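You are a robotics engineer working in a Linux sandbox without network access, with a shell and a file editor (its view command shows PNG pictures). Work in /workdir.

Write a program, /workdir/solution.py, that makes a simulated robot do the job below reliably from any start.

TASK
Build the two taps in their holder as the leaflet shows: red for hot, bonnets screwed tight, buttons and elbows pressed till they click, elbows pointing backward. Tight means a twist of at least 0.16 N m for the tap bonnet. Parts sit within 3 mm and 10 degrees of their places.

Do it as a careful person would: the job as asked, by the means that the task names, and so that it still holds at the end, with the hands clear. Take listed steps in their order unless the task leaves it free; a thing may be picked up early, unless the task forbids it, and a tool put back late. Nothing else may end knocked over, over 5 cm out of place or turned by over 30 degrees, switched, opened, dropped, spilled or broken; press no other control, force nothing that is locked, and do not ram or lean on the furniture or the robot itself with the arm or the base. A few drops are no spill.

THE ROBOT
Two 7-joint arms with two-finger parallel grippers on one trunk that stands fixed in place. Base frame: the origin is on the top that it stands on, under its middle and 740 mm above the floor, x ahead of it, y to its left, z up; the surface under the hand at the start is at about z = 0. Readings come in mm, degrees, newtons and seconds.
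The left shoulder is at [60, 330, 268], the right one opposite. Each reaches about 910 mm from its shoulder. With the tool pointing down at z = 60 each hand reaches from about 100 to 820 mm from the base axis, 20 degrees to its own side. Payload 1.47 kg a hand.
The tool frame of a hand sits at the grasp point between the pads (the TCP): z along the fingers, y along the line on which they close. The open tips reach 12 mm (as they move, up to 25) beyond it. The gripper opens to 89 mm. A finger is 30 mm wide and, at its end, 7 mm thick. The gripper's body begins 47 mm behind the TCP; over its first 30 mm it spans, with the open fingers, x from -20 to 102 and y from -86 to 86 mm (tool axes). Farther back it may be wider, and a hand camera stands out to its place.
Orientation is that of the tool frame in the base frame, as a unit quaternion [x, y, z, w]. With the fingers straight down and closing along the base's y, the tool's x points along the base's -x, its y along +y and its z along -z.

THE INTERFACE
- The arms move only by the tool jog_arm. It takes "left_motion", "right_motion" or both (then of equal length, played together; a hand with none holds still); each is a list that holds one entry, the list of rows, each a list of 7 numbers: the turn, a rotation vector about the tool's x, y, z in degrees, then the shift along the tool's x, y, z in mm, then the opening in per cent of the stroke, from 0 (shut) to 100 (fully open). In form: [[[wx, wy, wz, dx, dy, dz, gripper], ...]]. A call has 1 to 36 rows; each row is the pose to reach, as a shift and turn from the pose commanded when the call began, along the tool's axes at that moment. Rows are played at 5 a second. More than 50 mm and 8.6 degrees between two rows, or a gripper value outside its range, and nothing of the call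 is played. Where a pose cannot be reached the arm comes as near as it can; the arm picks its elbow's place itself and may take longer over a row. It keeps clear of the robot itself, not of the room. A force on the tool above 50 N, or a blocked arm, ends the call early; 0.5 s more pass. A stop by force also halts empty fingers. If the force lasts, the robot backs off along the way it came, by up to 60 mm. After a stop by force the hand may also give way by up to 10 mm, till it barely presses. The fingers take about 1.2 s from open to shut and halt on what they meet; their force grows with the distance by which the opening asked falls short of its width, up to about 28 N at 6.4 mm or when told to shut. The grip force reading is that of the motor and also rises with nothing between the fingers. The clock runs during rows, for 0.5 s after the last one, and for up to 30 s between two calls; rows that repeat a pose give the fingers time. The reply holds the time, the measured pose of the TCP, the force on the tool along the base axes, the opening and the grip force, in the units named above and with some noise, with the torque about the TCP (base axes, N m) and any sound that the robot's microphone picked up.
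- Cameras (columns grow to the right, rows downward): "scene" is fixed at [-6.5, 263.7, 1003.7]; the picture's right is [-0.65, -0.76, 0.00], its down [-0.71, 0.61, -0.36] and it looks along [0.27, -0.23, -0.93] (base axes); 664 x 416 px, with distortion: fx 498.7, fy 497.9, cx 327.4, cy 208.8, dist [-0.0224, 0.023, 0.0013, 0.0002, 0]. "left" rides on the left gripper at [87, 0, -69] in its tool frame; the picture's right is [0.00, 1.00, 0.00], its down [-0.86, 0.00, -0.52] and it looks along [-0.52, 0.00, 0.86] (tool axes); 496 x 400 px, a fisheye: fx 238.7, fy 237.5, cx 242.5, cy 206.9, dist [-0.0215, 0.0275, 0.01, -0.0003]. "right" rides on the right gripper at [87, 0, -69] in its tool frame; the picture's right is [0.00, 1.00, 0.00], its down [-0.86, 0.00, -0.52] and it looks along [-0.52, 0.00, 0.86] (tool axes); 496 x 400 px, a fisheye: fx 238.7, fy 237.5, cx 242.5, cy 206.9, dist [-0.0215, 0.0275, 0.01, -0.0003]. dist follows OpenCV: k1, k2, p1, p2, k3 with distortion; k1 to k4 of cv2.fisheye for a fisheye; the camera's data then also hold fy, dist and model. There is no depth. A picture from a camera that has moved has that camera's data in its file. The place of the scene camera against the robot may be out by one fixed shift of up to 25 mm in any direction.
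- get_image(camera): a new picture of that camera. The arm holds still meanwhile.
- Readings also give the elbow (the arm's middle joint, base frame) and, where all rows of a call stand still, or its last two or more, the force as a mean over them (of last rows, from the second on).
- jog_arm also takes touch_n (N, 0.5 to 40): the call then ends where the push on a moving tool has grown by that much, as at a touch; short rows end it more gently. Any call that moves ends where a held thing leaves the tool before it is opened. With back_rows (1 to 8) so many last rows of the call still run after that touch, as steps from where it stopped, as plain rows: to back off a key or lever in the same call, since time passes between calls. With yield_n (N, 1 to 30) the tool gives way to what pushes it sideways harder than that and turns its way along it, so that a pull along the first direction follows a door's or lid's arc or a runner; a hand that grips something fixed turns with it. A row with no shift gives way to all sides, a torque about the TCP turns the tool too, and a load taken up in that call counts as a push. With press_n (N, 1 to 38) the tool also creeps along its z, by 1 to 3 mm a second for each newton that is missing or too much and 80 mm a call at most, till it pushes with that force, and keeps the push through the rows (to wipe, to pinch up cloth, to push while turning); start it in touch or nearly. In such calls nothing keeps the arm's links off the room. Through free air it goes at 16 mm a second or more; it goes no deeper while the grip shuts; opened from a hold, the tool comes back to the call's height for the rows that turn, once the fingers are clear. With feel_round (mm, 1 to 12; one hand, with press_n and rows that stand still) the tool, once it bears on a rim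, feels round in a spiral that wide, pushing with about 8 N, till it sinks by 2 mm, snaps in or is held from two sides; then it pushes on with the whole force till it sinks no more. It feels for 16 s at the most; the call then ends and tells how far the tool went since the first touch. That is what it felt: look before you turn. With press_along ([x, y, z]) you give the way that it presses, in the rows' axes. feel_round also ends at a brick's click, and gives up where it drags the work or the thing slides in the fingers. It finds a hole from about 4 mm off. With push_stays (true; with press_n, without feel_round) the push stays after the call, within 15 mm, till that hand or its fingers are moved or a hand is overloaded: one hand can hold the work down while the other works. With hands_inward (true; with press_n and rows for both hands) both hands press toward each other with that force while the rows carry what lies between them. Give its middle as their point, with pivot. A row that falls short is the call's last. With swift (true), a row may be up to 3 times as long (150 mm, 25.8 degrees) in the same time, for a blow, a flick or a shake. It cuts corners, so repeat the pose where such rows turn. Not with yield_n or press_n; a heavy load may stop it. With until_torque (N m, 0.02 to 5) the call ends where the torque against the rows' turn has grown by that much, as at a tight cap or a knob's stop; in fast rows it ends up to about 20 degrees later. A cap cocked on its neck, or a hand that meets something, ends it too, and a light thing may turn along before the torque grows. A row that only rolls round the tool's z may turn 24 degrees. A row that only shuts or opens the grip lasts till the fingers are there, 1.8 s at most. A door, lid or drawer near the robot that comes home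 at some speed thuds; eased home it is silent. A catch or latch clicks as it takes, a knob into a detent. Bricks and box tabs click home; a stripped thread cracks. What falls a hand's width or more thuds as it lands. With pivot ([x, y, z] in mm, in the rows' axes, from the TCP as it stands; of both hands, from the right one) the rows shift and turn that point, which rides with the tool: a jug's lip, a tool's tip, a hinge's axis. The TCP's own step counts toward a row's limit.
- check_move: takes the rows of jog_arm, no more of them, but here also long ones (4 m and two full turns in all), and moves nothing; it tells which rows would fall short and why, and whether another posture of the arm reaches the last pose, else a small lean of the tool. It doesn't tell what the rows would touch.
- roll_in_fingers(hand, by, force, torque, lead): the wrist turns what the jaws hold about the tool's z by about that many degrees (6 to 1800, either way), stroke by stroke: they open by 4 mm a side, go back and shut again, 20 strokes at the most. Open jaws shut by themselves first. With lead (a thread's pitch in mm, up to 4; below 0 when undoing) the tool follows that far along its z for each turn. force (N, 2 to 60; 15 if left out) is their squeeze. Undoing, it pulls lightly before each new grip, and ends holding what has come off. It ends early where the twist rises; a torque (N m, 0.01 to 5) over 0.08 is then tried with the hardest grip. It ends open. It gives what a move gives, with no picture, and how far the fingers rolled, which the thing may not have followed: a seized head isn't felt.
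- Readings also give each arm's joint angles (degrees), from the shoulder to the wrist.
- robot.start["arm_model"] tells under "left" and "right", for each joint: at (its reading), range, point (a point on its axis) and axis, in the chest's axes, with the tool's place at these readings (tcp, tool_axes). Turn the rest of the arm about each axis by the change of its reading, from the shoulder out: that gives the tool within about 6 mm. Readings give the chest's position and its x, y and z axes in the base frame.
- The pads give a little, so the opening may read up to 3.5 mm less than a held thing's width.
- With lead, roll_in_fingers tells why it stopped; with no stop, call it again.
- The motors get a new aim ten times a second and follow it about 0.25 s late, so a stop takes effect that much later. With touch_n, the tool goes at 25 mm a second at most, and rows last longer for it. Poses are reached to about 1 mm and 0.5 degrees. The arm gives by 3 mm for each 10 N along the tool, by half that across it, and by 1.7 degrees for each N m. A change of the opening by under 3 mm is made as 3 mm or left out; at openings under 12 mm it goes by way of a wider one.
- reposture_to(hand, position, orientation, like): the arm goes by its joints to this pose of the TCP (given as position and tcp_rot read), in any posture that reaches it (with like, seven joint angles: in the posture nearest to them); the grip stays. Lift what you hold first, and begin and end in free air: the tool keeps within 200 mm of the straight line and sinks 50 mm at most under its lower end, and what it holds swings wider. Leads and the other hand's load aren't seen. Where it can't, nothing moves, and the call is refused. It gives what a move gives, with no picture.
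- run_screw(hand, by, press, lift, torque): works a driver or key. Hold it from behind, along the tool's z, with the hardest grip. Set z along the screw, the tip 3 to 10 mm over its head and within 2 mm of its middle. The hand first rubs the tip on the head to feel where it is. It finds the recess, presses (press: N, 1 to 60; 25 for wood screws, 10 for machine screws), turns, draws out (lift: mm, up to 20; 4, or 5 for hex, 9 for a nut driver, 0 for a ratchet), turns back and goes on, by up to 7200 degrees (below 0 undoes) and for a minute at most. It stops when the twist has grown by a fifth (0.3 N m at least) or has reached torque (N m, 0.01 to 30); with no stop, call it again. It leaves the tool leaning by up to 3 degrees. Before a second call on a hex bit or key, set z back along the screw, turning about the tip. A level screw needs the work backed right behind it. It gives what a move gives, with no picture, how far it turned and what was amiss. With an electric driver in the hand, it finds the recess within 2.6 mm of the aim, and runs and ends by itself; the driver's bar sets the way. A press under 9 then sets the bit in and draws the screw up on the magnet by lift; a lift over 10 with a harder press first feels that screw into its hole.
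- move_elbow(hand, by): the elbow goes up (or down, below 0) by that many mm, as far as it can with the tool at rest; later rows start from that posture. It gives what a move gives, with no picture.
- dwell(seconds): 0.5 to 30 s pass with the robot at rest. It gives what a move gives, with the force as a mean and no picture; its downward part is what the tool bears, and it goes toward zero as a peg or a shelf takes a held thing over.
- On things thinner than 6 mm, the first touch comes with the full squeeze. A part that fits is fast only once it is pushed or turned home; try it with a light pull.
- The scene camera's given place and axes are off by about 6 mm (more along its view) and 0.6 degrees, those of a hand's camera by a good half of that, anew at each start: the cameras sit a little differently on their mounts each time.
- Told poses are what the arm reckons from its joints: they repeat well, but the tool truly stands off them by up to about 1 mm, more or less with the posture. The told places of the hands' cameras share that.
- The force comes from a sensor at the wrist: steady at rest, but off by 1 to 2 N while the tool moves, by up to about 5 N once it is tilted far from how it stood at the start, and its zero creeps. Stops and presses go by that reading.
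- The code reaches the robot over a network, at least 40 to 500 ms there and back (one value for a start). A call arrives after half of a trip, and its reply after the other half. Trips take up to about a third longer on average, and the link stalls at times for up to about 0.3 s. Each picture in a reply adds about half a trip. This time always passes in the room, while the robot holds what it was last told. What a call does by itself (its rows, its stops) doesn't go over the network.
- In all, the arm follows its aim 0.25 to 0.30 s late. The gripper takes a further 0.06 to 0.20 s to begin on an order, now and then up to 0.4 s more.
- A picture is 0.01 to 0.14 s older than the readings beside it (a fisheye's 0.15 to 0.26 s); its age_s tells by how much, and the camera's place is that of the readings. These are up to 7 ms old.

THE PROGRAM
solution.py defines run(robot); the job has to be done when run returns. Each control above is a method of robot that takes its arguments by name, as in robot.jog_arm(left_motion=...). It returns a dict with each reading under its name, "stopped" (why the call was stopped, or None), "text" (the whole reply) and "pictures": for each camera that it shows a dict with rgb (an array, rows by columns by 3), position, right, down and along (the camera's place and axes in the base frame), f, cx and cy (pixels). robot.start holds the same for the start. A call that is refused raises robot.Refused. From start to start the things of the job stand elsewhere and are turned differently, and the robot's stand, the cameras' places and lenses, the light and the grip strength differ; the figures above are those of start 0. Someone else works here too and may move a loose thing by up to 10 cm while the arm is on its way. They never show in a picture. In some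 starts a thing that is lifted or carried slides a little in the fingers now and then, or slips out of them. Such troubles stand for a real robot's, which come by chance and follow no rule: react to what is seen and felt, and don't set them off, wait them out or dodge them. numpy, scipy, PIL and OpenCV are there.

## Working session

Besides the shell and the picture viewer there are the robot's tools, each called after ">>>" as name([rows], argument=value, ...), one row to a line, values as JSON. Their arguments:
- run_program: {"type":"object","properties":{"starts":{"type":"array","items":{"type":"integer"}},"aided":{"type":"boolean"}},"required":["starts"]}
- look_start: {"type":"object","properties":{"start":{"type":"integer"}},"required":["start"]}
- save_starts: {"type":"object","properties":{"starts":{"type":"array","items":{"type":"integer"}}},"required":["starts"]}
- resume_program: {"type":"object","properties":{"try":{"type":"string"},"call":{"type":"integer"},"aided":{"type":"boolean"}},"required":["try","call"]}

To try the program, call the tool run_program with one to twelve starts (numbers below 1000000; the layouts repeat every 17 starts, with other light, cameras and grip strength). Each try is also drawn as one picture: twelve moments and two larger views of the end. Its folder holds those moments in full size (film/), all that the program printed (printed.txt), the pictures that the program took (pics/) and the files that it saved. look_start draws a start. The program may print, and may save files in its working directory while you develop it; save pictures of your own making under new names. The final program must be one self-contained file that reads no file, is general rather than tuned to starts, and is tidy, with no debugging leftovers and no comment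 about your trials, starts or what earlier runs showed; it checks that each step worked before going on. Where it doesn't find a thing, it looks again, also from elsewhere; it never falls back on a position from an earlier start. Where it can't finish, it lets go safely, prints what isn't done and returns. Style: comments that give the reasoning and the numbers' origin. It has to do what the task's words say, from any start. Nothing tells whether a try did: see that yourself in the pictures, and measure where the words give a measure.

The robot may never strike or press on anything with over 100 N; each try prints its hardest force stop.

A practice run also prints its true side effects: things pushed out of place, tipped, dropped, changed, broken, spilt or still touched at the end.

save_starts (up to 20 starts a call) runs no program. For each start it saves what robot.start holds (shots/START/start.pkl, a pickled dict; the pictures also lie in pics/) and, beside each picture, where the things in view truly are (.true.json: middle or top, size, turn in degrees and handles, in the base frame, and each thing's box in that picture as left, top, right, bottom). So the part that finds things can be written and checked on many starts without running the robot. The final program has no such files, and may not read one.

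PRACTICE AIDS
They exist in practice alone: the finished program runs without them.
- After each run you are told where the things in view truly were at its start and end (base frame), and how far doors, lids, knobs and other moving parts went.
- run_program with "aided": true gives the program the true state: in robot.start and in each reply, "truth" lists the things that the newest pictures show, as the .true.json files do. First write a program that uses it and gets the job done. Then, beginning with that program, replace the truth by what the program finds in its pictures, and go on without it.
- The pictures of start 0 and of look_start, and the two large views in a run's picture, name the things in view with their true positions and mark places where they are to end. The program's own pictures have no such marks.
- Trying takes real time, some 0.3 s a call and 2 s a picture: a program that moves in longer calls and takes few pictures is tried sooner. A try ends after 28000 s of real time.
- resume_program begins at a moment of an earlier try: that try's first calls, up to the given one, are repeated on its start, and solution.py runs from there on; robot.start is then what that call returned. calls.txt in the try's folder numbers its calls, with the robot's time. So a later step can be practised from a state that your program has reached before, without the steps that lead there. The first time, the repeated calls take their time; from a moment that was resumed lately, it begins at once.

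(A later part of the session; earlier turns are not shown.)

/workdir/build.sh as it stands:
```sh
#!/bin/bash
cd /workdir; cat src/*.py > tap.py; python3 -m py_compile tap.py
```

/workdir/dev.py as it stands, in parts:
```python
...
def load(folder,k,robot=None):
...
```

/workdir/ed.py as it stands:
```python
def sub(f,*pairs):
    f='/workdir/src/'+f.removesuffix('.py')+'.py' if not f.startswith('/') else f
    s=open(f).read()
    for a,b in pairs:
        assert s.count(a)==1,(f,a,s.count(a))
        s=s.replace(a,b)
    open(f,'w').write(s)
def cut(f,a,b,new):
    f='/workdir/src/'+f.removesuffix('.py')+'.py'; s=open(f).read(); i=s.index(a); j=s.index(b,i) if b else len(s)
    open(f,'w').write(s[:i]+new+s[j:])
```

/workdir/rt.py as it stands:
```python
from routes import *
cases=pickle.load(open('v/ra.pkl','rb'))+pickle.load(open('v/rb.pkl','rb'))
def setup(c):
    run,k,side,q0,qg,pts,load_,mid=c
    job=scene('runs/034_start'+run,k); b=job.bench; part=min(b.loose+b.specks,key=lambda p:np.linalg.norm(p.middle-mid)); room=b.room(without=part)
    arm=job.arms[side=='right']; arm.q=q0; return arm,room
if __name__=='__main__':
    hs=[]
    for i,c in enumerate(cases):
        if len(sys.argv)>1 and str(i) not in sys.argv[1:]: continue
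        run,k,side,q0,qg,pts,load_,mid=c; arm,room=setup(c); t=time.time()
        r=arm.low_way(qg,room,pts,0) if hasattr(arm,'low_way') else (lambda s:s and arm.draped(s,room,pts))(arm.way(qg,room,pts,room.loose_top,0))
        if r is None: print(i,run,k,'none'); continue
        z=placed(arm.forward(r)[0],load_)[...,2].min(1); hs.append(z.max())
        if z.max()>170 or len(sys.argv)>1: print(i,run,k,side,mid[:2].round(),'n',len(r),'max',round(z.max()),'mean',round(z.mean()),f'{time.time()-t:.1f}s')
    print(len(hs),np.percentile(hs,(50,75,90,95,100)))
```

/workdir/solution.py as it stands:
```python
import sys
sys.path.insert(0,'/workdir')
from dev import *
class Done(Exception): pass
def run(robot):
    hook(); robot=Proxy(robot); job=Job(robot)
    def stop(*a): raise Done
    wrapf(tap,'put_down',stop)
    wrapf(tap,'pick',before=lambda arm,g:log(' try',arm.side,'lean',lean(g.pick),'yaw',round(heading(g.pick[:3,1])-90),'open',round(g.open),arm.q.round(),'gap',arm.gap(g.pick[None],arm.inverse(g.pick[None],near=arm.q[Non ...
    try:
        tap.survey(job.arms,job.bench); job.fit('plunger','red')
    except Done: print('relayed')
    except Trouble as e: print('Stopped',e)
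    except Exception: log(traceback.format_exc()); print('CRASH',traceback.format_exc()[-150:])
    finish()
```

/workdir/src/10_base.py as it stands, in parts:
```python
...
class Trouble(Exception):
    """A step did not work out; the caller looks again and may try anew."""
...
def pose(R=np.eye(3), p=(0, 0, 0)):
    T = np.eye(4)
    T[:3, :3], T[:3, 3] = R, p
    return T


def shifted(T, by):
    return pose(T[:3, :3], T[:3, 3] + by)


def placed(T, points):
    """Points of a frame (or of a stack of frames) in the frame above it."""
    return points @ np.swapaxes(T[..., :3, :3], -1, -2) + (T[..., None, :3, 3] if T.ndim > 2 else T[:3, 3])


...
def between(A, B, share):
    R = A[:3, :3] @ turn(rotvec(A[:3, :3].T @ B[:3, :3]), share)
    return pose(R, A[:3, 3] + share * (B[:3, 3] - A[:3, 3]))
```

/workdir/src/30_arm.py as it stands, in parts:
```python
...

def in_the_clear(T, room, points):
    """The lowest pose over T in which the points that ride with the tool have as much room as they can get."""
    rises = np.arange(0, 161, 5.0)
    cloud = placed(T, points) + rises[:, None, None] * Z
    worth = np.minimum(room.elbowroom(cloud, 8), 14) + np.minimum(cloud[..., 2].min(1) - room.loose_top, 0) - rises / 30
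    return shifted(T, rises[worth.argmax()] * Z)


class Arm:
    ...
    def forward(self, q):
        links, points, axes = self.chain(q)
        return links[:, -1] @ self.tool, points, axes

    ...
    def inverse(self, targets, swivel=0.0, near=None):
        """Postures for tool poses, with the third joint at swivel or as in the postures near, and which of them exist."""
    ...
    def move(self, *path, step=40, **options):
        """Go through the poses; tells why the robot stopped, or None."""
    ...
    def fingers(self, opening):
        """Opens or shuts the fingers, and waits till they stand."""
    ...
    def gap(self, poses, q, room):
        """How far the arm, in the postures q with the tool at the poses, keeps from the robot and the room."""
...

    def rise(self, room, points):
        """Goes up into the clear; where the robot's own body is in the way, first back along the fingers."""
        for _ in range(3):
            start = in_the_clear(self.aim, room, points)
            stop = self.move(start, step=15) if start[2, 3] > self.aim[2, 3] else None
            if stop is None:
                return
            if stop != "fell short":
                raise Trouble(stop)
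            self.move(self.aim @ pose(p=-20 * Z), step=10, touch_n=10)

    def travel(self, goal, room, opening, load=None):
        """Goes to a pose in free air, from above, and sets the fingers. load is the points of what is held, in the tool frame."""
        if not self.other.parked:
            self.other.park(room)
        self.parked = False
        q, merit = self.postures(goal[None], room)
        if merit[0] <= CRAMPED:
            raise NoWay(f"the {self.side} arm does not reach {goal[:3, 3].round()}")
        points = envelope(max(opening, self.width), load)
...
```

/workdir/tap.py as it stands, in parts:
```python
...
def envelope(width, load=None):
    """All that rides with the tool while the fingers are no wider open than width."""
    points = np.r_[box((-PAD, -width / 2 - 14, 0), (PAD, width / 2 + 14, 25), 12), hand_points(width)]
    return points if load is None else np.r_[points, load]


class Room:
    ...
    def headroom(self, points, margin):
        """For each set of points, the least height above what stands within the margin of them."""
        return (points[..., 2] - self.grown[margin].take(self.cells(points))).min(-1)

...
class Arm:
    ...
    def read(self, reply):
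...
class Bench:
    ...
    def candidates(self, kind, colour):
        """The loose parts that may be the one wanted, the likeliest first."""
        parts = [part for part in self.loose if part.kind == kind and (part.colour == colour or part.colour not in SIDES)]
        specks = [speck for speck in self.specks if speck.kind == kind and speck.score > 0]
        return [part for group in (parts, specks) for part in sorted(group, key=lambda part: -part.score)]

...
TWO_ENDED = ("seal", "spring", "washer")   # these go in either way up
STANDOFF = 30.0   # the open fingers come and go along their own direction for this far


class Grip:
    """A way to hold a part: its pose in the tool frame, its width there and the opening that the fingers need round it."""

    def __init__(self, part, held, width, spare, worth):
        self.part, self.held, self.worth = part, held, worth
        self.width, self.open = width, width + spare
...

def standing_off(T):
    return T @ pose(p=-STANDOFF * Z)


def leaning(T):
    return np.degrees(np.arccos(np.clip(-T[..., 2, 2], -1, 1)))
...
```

>>> run_program(starts=[204,221,238,255,272])

```text
start 204: the program ran to its end; ended at 501 s after 315 calls; force stops 0; side effects: none; picture: runs/038_start204/film.png
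truly, at the start (base frame, mm): tap block middle [203.0, -344.0, 28.0], turned 94.0 degrees; valve seal middle [216.0, 341.0, 12.0], turned 96.0 degrees; red plunger middle [99.0, 248.0, 6.0], turned -95.0 degrees; spring middle [286.0, 367.0, 13.0], turned 94.0 degrees; brass washer middle [275.0, 285.0, 16.0], turned -90.0 degrees; valve seal middle [275.0, -133.0, 6.0], turned 34.0 degrees; blue plunger middle [318.0, 146.0, 23.0], turned 180.0 degrees; spring middle [257.0, 195.0, 13.0], turned 178.0 degrees; brass washer middle [275.0, 225.0, 16.0], turned -90.0 degrees; tap bonnet middle [311.0, -78.0, 12.0], turned -127.0 degrees; red push button middle [171.0, 428.0, 7.0], turned -128.0 degrees; red hose elbow middle [29.0, -223.0, 8.0], turned 50.0 degrees; tap bonnet middle [306.0, 97.0, 12.0], turned -52.0 degrees; blue push button middle [94.0, 98.0, 7.0], turned -105.0 degrees; blue hose elbow middle [409.0, -289.0, 8.0], turned 11.0 degrees; box of gloves middle [533.0, 315.0, 28.0], turned -89.0 degrees
truly, at the end (base frame, mm): tap block middle [203.0, -344.0, 28.0], turned 94.0 degrees; valve seal middle [216.0, 341.0, 12.0], turned 96.0 degrees; red plunger middle [185.0, 26.0, 16.0], turned 166.0 degrees; spring middle [286.0, 367.0, 13.0], turned 94.0 degrees; brass washer middle [275.0, 285.0, 16.0], turned -90.0 degrees; valve seal middle [275.0, -133.0, 6.0], turned 34.0 degrees; blue plunger middle [318.0, 146.0, 23.0], turned 180.0 degrees; spring middle [257.0, 195.0, 13.0], turned 178.0 degrees; brass washer middle [275.0, 225.0, 16.0], turned -90.0 degrees; tap bonnet middle [311.0, -78.0, 12.0], turned -127.0 degrees; red push button middle [171.0, 428.0, 7.0], turned -128.0 degrees; red hose elbow middle [29.0, -223.0, 8.0],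 turned 50.0 degrees; tap bonnet middle [306.0, 97.0, 12.0], turned -52.0 degrees; blue push button middle [94.0, 98.0, 7.0], turned -105.0 degrees; parts board middle [248.0, 285.0, 7.0], turned -90.0 degrees; filter housing middle [263.0, 492.0, 58.0], turned -90.0 degrees
The red tap's plunger: it slipped out of the fingers.
The red tap's plunger: the block does not sit in its holder.
The red tap's plunger: the block does not sit in its holder.
The red tap's plunger: the block does not sit in its holder.
The red tap's plunger: the block does not sit in its holder.
The red tap's plunger: the block does not sit in its holder.
Stopped the red tap's plunger could not be fitted

start 221: the program ran to its end; ended at 339 s after 230 calls; force stops 0; side effects: none; picture: runs/038_start221/film.png
truly, at the start (base frame, mm): tap block middle [203.0, -344.0, 28.0], turned 94.0 degrees; valve seal middle [216.0, 341.0, 12.0], turned 96.0 degrees; red plunger middle [99.0, 248.0, 6.0], turned -95.0 degrees; spring middle [286.0, 367.0, 13.0], turned 94.0 degrees; brass washer middle [275.0, 285.0, 16.0], turned -90.0 degrees; valve seal middle [275.0, -133.0, 6.0], turned 34.0 degrees; blue plunger middle [318.0, 146.0, 23.0], turned 180.0 degrees; spring middle [257.0, 195.0, 13.0], turned 178.0 degrees; brass washer middle [275.0, 225.0, 16.0], turned -90.0 degrees; tap bonnet middle [311.0, -78.0, 12.0], turned -127.0 degrees; red push button middle [171.0, 428.0, 7.0], turned -128.0 degrees; red hose elbow middle [29.0, -223.0, 8.0], turned 50.0 degrees; tap bonnet middle [306.0, 97.0, 12.0], turned -52.0 degrees; blue push button middle [94.0, 98.0, 7.0], turned -105.0 degrees; blue hose elbow middle [409.0, -289.0, 8.0], turned 11.0 degrees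; box of gloves middle [533.0, 315.0, 28.0], turned -89.0 degrees
truly, at the end (base frame, mm): tap block middle [203.0, -344.0, 28.0], turned 94.0 degrees; valve seal middle [216.0, 341.0, 12.0], turned 96.0 degrees; red plunger middle [170.0, -194.0, 6.0], turned 51.0 degrees; spring middle [286.0, 367.0, 13.0], turned 94.0 degrees; brass washer middle [275.0, 285.0, 16.0], turned -90.0 degrees; valve seal middle [275.0, -133.0, 6.0], turned 34.0 degrees; brass washer middle [275.0, 225.0, 16.0], turned -90.0 degrees; tap bonnet middle [311.0, -78.0, 12.0], turned -127.0 degrees; red push button middle [171.0, 428.0, 7.0], turned -128.0 degrees; red hose elbow middle [29.0, -223.0, 8.0], turned 50.0 degrees; blue push button middle [94.0, 98.0, 7.0], turned -105.0 degrees; blue hose elbow middle [409.0, -289.0, 8.0], turned 11.0 degrees; tap leaflet middle [511.0, 26.0, 133.0], turned -87.0 degrees
The red tap's plunger: it is no longer where it was seen.
relayed

start 238: the program ran to its end; ended at 295 s after 209 calls; force stops 0; side effects: none; picture: runs/038_start238/film.png
truly, at the start (base frame, mm): tap block middle [203.0, -344.0, 28.0], turned 94.0 degrees; valve seal middle [216.0, 341.0, 12.0], turned 96.0 degrees; red plunger middle [99.0, 248.0, 6.0], turned -95.0 degrees; spring middle [286.0, 367.0, 13.0], turned 94.0 degrees; brass washer middle [275.0, 285.0, 16.0], turned -90.0 degrees; valve seal middle [275.0, -133.0, 6.0], turned 34.0 degrees; blue plunger middle [318.0, 146.0, 23.0], turned 180.0 degrees; spring middle [257.0, 195.0, 13.0], turned 178.0 degrees; brass washer middle [275.0, 225.0, 16.0], turned -90.0 degrees; tap bonnet middle [311.0, -78.0, 12.0], turned -127.0 degrees; red push button middle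 [171.0, 428.0, 7.0], turned -128.0 degrees; red hose elbow middle [29.0, -223.0, 8.0], turned 50.0 degrees; tap bonnet middle [306.0, 97.0, 12.0], turned -52.0 degrees; blue push button middle [94.0, 98.0, 7.0], turned -105.0 degrees; blue hose elbow middle [409.0, -289.0, 8.0], turned 11.0 degrees; tap leaflet middle [511.0, 26.0, 133.0], turned -87.0 degrees
truly, at the end (base frame, mm): tap block middle [203.0, -344.0, 28.0], turned 94.0 degrees; valve seal middle [216.0, 341.0, 12.0], turned 96.0 degrees; red plunger middle [168.0, -197.0, 6.0], turned 43.0 degrees; spring middle [286.0, 367.0, 13.0], turned 94.0 degrees; valve seal middle [275.0, -133.0, 6.0], turned 34.0 degrees; tap bonnet middle [311.0, -78.0, 12.0], turned -127.0 degrees; red push button middle [171.0, 428.0, 7.0], turned -128.0 degrees; red hose elbow middle [29.0, -223.0, 8.0], turned 50.0 degrees; tap bonnet middle [306.0, 97.0, 12.0], turned -52.0 degrees; blue push button middle [94.0, 98.0, 7.0], turned -105.0 degrees; blue hose elbow middle [409.0, -289.0, 8.0], turned 11.0 degrees; tap leaflet middle [511.0, 26.0, 133.0], turned -87.0 degrees
relayed

start 255: the program ran to its end; ended at 462 s after 260 calls; force stops 0; side effects: none; picture: runs/038_start255/film.png
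truly, at the start (base frame, mm): tap block middle [203.0, -344.0, 28.0], turned 94.0 degrees; valve seal middle [216.0, 341.0, 12.0], turned 96.0 degrees; red plunger middle [99.0, 248.0, 6.0], turned -95.0 degrees; spring middle [286.0, 367.0, 13.0], turned 94.0 degrees; brass washer middle [275.0, 285.0, 16.0], turned -90.0 degrees; valve seal middle [275.0, -133.0, 6.0], turned 34.0 degrees; blue plunger middle [318.0, 146.0, 23.0], turned 180.0 degrees; spring middle [257.0, 195.0, 13.0], turned 178.0 degrees; brass washer middle [275.0, 225.0, 16.0], turned -90.0 degrees; tap bonnet middle [311.0, -78.0, 12.0], turned -127.0 degrees; red push button middle [171.0, 428.0, 7.0], turned -128.0 degrees; red hose elbow middle [29.0, -223.0, 8.0], turned 50.0 degrees; tap bonnet middle [306.0, 97.0, 12.0], turned -52.0 degrees; blue push button middle [94.0, 98.0, 7.0], turned -105.0 degrees; blue hose elbow middle [409.0, -289.0, 8.0], turned 11.0 degrees; tap leaflet middle [511.0, 26.0, 133.0], turned -87.0 degrees
truly, at the end (base frame, mm): tap block middle [203.0, -344.0, 28.0], turned 94.0 degrees; valve seal middle [216.0, 341.0, 12.0], turned 96.0 degrees; red plunger middle [168.0, -196.0, 6.0], turned 55.0 degrees; spring middle [286.0, 367.0, 13.0], turned 94.0 degrees; brass washer middle [275.0, 285.0, 16.0], turned -90.0 degrees; valve seal middle [275.0, -133.0, 6.0], turned 34.0 degrees; blue plunger middle [318.0, 146.0, 23.0], turned 180.0 degrees; spring middle [257.0, 195.0, 13.0], turned 178.0 degrees; brass washer middle [275.0, 225.0, 16.0], turned -90.0 degrees; tap bonnet middle [311.0, -78.0, 12.0], turned -127.0 degrees; red push button middle [171.0, 428.0, 7.0], turned -128.0 degrees; red hose elbow middle [29.0, -223.0, 8.0], turned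 50.0 degrees; tap bonnet middle [306.0, 97.0, 12.0], turned -52.0 degrees; blue push button middle [94.0, 98.0, 7.0], turned -105.0 degrees; blue hose elbow middle [409.0, -289.0, 8.0], turned 11.0 degrees; filter housing middle [263.0, 492.0, 58.0], turned -90.0 degrees
The red tap's plunger: the fingers shut to 5.1 mm, which is not the plunger.
The red tap's plunger: the right arm finds no way to [112. 219.  50.].
relayed

start 272: the program ran to its end; ended at 310 s after 208 calls; force stops 0; side effects: none; picture: runs/038_start272/film.png
truly, at the start (base frame, mm): tap block middle [203.0, -344.0, 28.0], turned 94.0 degrees; valve seal middle [216.0, 341.0, 12.0], turned 96.0 degrees; red plunger middle [99.0, 248.0, 6.0], turned -95.0 degrees; spring middle [286.0, 367.0, 13.0], turned 94.0 degrees; brass washer middle [275.0, 285.0, 16.0], turned -90.0 degrees; valve seal middle [275.0, -133.0, 6.0], turned 34.0 degrees; blue plunger middle [318.0, 146.0, 23.0], turned 180.0 degrees; spring middle [257.0, 195.0, 13.0], turned 178.0 degrees; brass washer middle [275.0, 225.0, 16.0], turned -90.0 degrees; tap bonnet middle [311.0, -78.0, 12.0], turned -127.0 degrees; red push button middle [171.0, 428.0, 7.0], turned -128.0 degrees; red hose elbow middle [29.0, -223.0, 8.0], turned 50.0 degrees; tap bonnet middle [306.0, 97.0, 12.0], turned -52.0 degrees; blue push button middle [94.0, 98.0, 7.0], turned -105.0 degrees; blue hose elbow middle [409.0, -289.0, 8.0], turned 11.0 degrees; tap leaflet middle [511.0, 26.0, 133.0], turned -87.0 degrees
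truly, at the end (base frame, mm): tap block middle [203.0, -344.0, 28.0], turned 94.0 degrees; valve seal middle [216.0, 341.0, 12.0], turned 96.0 degrees; red plunger middle [168.0, -197.0, 6.0], turned 43.0 degrees; spring middle [286.0, 367.0, 13.0], turned 94.0 degrees; valve seal middle [275.0, -133.0, 6.0], turned 34.0 degrees; tap bonnet middle [311.0, -78.0, 12.0], turned -127.0 degrees; red push button middle [171.0, 428.0, 7.0], turned -128.0 degrees; red hose elbow middle [29.0, -223.0, 8.0], turned 50.0 degrees; blue push button middle [94.0, 98.0, 7.0], turned -105.0 degrees; blue hose elbow middle [409.0, -289.0, 8.0], turned 11.0 degrees; tap leaflet middle [511.0, 26.0, 133.0], turned -87.0 degrees
relayed
```

```bash
cd /workdir; for s in 204 221 238 255 272; do echo $s; sed -n '/====/,$p' runs/038_start$s/log.txt | grep -v "look\|====\|END\|does not sit" | cut -c1-150; done
```

```text
204
 179  inspect left plunger [107.6 248.4   7.4] score 0.77 moved [ 1.2  0.9 -0. ] 
 184  try left lean -30 yaw -209 open 31 [ 39. -26.   1. 173.   7.  63.   6.] gap [3.4]
 187  picked left lean -30 w 3.1 width 15.1 grip at [-6.1 11.9 34.4]
 188    fell short left [30.8 -0.1 54. ] at [120.4 248.8  40. ] [ 40. -26.   2. 177.   8.  58.   6.]
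 189    * jog_arm stopped in row 2 (left hand): the held thing left the tool; the comman  [0.2, 0.1, -1.0]
 189 TROUBLE in move it slipped out of the fingers
 190  let go at [-70.3 215.1  28.1] F [ 0.3  0.4 -0.8] w 0.0
 215  search [126.7 246.3  28. ] [('seal', array([ 275., -133.,    6.])), ('elbow', array([  25., -228.,   10.])), ('elbow', array([ 404., -291.,   10
 231  inspect right plunger [112.  245.    7.4] score 0.77 moved [ 1.5 -1.4 -0.6] 
 237  try right lean 57 yaw -48 open 20 [  64.   30.    2.  122.   93.   50. -146.] gap [17.5]
 240  picked right lean 58 w 2.3 width 6.0 grip at [-17.7   0.   15.8]
 254  in hand False w 6.0 lean -40 
 256  let go at [ 0.6 42.2 49.9] F [1.2 0.9 0.9] w 6.0
 315 TROUBLE in fit the red tap's plunger could not be fitted
221
 179  inspect left plunger [108.1 247.7   7.4] score 0.78 moved [ 0.8  0.1 -0.6] 
 198  inspect left plunger [108.9 247.8   6.8] score 0.78 moved [-0.1 -0.1 -0.1] 
 203  try left lean -30 yaw -210 open 31 [ 40. -26.   1. 173.   7.  63.   6.] gap [3.8]
 206  picked left lean -30 w 3.0 width 16.1 grip at [-5.7 11.9 34.7]
 207    fell short left [31.1 -0.1 54. ] at [120.  247.1  39.9] [102. -88. -89. 170. -62. 102.  65.]
 227  let go at [ -45.7 -211.8   10.6] F [0.2 0.1 1.5] w 14.8
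 230  put down [ 151.1 -181.2    9.1]
 230 TROUBLE in fit Traceback (most recent call last):
  File "/workdir/dev.py", line 39, in g
    try: r=f(*a,**k)
           ~^^^^^^^^
  File "/workdir/tap.py", line 2178, in fit
    self.bring(kind, tap)
    ~~~~~~~~~~^^^^^^^^^^^
  File "/workdir/tap.py", line 2041, in bring
    put_down(arm, grip, best.stop, room)
    ~~~~~~~~^^^^^^^^^^^^^^^^^^^^^^^^^^^^
  File "/workdir/dev.py", line 43, in g
    if after: after(r,*a,**k)
              ~~~~~^^^^^^^^^^
  File "solution.py", line 7, in stop
    def stop(*a): raise Done
                  ^^^^^^^^^^
<run_path>.Done

238
 183  inspect left plunger [109.7 246.6   7.4] score 0.87 moved [-0.5  0.5 -0.8] 
 188  try left lean -30 yaw -210 open 31 [ 40. -26.   1. 173.   7.  63.   7.] gap [4.6]
 191  picked left lean -30 w 3.1 width 16.6 grip at [-5.2 11.9 35.2]
 192    fell short left [30.3 -0.2 52.6] at [120.7 246.6  41.9] [ 41. -25.   2. 176.   8.  59.   6.]
 205    * jog_arm stopped in row 8 (left hand): the force on the tool changed by as much  [-0.2, -0.5, 0.4]
 206  let go at [ -47.9 -210.1    9.5] F [ 0.  -0.3 -0.2] w 15.8
 209  put down [ 151.  -182.     9.1]
 209 TROUBLE in fit Traceback (most recent call last):
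  File "/workdir/dev.py", line 39, in g
    try: r=f(*a,**k)
           ~^^^^^^^^
  File "/workdir/tap.py", line 2178, in fit
    self.bring(kind, tap)
    ~~~~~~~~~~^^^^^^^^^^^
  File "/workdir/tap.py", line 2041, in bring
    put_down(arm, grip, best.stop, room)
    ~~~~~~~~^^^^^^^^^^^^^^^^^^^^^^^^^^^^
  File "/workdir/dev.py", line 43, in g
    if after: after(r,*a,**k)
              ~~~~~^^^^^^^^^^
  File "solution.py", line 7, in stop
    def stop(*a): raise Done
                  ^^^^^^^^^^
<run_path>.Done

255
 179  inspect left plunger [109.3 248.3   7.4] score 0.72 moved [-0.1  0.1  0.4] 
 184  try left lean -30 yaw -209 open 31 [ 39. -26.   1. 173.   7.  63.   6.] gap [4.]
 187  let go at [-75.  217.8  11.3] F [-1.   0.8  5.2] w 5.1
 190 TROUBLE in pick the fingers shut to 5.1 mm, which is not the plunger
 213  inspect right plunger [109.2 248.4   7.8] score 0.77 moved [-0.2 -4.  -1.3] 
 213 TROUBLE in travel the right arm finds no way to [112. 219.  50.]
 234  inspect right plunger [109.  244.4   6.6] score 0.80 moved [-0.1 -0.1  0.1] 
 240  try right lean -28 yaw 56 open 14 [ 67.  23.  21. 125. -70.  22. -88.] gap [1.8]
 243  picked right lean -27 w 2.6 width 5.9 grip at [ 0.5  0.  27.9]
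 257  let go at [ -48.3 -212.5    9.2] F [-0.3  0.  -0.1] w 5.9
 260  put down [ 149.6 -182.4    9.1]
 260 TROUBLE in fit Traceback (most recent call last):
  File "/workdir/dev.py", line 39, in g
    try: r=f(*a,**k)
           ~^^^^^^^^
  File "/workdir/tap.py", line 2178, in fit
    self.bring(kind, tap)
    ~~~~~~~~~~^^^^^^^^^^^
  File "/workdir/tap.py", line 2041, in bring
    put_down(arm, grip, best.stop, room)
    ~~~~~~~~^^^^^^^^^^^^^^^^^^^^^^^^^^^^
  File "/workdir/dev.py", line 43, in g
    if after: after(r,*a,**k)
              ~~~~~^^^^^^^^^^
  File "solution.py", line 7, in stop
    def stop(*a): raise Done
                  ^^^^^^^^^^
<run_path>.Done

272
 183  inspect left plunger [111.1 247.    7.4] score 0.84 moved [-1.6 -0.2 -0.9] 
 188  try left lean -30 yaw -209 open 31 [ 40. -26.   1. 173.   7.  63.   7.] gap [5.]
 191  picked left lean -30 w 3.1 width 16.5 grip at [-4.9 11.9 35.1]
 192    fell short left [30.2 -0.3 52.5] at [120.9 246.6  42. ] [ 40. -26.   2. 176.   8.  59.   6.]
 205  let go at [ -49.  -210.1   10.1] F [ 0.1 -0.6 -0.5] w 16.0
 208  put down [ 151.  -181.7    9.1]
 208 TROUBLE in fit Traceback (most recent call last):
  File "/workdir/dev.py", line 39, in g
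    try: r=f(*a,**k)
           ~^^^^^^^^
  File "/workdir/tap.py", line 2178, in fit
    self.bring(kind, tap)
    ~~~~~~~~~~^^^^^^^^^^^
  File "/workdir/tap.py", line 2041, in bring
    put_down(arm, grip, best.stop, room)
    ~~~~~~~~^^^^^^^^^^^^^^^^^^^^^^^^^^^^
  File "/workdir/dev.py", line 43, in g
    if after: after(r,*a,**k)
              ~~~~~^^^^^^^^^^
  File "solution.py", line 7, in stop
    def stop(*a): raise Done
                  ^^^^^^^^^^
<run_path>.Done
```

```bash
cd /workdir && cat > e.py <<'EOF'
from ed import *
cut('30_arm','    def rise(','    def travel(','''    def lift_gap(self, T, room, points):
        """The least gap, up to 12 mm, on the way from a pose straight up into the clear."""
        poses = np.array([between(T, in_the_clear(T, room, points), share) for share in (0.3, 0.6, 1)])
        q, exists = self.inverse(poses, near=np.tile(self.q, (3, 1)))
        return min(np.where(exists, self.gap(poses, q, room), -20).min(), 12)

    def rise(self, room, points):
        """Goes up into the clear; where the robot's own body is in the way, first back along the fingers.

        Asked for a pose that it cannot reach, the robot may swing the elbow far round.
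        """
        stop = None
        for _ in range(3):
            back = standing_off(self.aim)
            free = room.headroom(placed(back, points), 1) > 0
            if stop or free and self.lift_gap(back, room, points) > self.lift_gap(self.aim, room, points) + 1:
                self.move(back, step=10, touch_n=10)
            start = in_the_clear(self.aim, room, points)
            stop = self.move(start, step=15) if start[2, 3] > self.aim[2, 3] else None
            if stop is None:
                return
            if stop != "fell short":
                raise Trouble(stop)

''')
sub('65_grasp',('''def standing_off(T):
    return T @ pose(p=-STANDOFF * Z)


''',''),('''STANDOFF = 30.0   # the open fingers come and go along their own direction for this far
''',''))
sub('30_arm',('''

def in_the_clear(''','''STANDOFF = 30.0     # the open fingers come and go along their own direction for this far


def standing_off(T):
    return T @ pose(p=-STANDOFF * Z)


def in_the_clear('''))
EOF
python3 e.py && ./build.sh && sed -n '14,26p' src/30_arm.py && cat > e.py <<'EOF'
from rt import *
n,job=load('runs/038_start221',0); b=job.bench; part=b.candidates('plunger','red')[0]; room=b.room(without=part); arm=job.arms[0]
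arm.q=np.array([40,-25,1.5,176,8,58,6.]); T=arm.forward(arm.q[None])[0][0]; T=shifted(T,np.array([120,247,28])-T[:3,3]); pts=envelope(17)
print(arm.lift_gap(T,room,pts),arm.lift_gap(standing_off(T),room,pts),room.headroom(placed(standing_off(T),pts),1))
k=0
for c in cases:
    run,kk,side,q0,qg,pts,load_,mid=c
    if min(np.hypot(mid[0]-60,abs(mid[1])-330),np.hypot(*mid[:2]))>170: continue
    arm,room=setup(c); T=arm.forward(q0[None])[0][0]; T=shifted(T,-placed(T,load_)[:,2].min()*Z)
    a,bk=arm.lift_gap(T,room,pts),arm.lift_gap(standing_off(T),room,pts); k+=1
    if a<12: print(run,kk,round(a),round(bk),lean(T))
print(k)
EOF
python3 e.py
```

```text
# The same for the hand, in the tool frame: the fingers' tips, the fingers, their links, the body, the camera and the box opposite.
HAND_BALLS = np.array([(x, side * y, z, radius) for side in (1, -1) for x, y, z, radius in (
    (8, 15, 17, 13), (-8, 15, 17, 13), (0, 18, -8, 20), (0, 36, -42, 30), (0, 22, -90, 38))] + [(92, 0, -78, 26), (-42, 0, -95, 23)], float)
STROKE = 88.8       # the fingers' widest opening
CRUISE = 140.0      # an empty hand stays above jars and boxes even where the map has missed them
CRAMPED = -0.55     # the least merit of a posture that is still worth a try: the robot may stop short of it
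STANDOFF = 30.0     # the open fingers come and go along their own direction for this far


def standing_off(T):
    return T @ pose(p=-STANDOFF * Z)


-2.508418736957964 11.297103379451613 18.895174738580053
138 3 12 12 -40
26
```

```bash
cd /workdir && ./build.sh && wc -l tap.py && cat sol_dev.py && ls runs | tail -8
```

```text
2238 tap.py
import sys
sys.path.insert(0,'/workdir')
from dev import run
037_start213
037_start214
037_start215
038_start204
038_start221
038_start238
038_start255
038_start272
```

```bash
cd /workdir && cp tap.py solution.py && python3 -c "import ast;ast.parse(open('solution.py').read())" && grep -n "open(\|pickle\|import " solution.py | head -20 && cp -r src src_bak7
```

```text
1:import contextlib
2:import itertools
3:import re
5:import cv2
6:import numpy as np
7:from scipy import ndimage, optimize, sparse, spatial
8:from scipy.spatial.transform import Rotation
```

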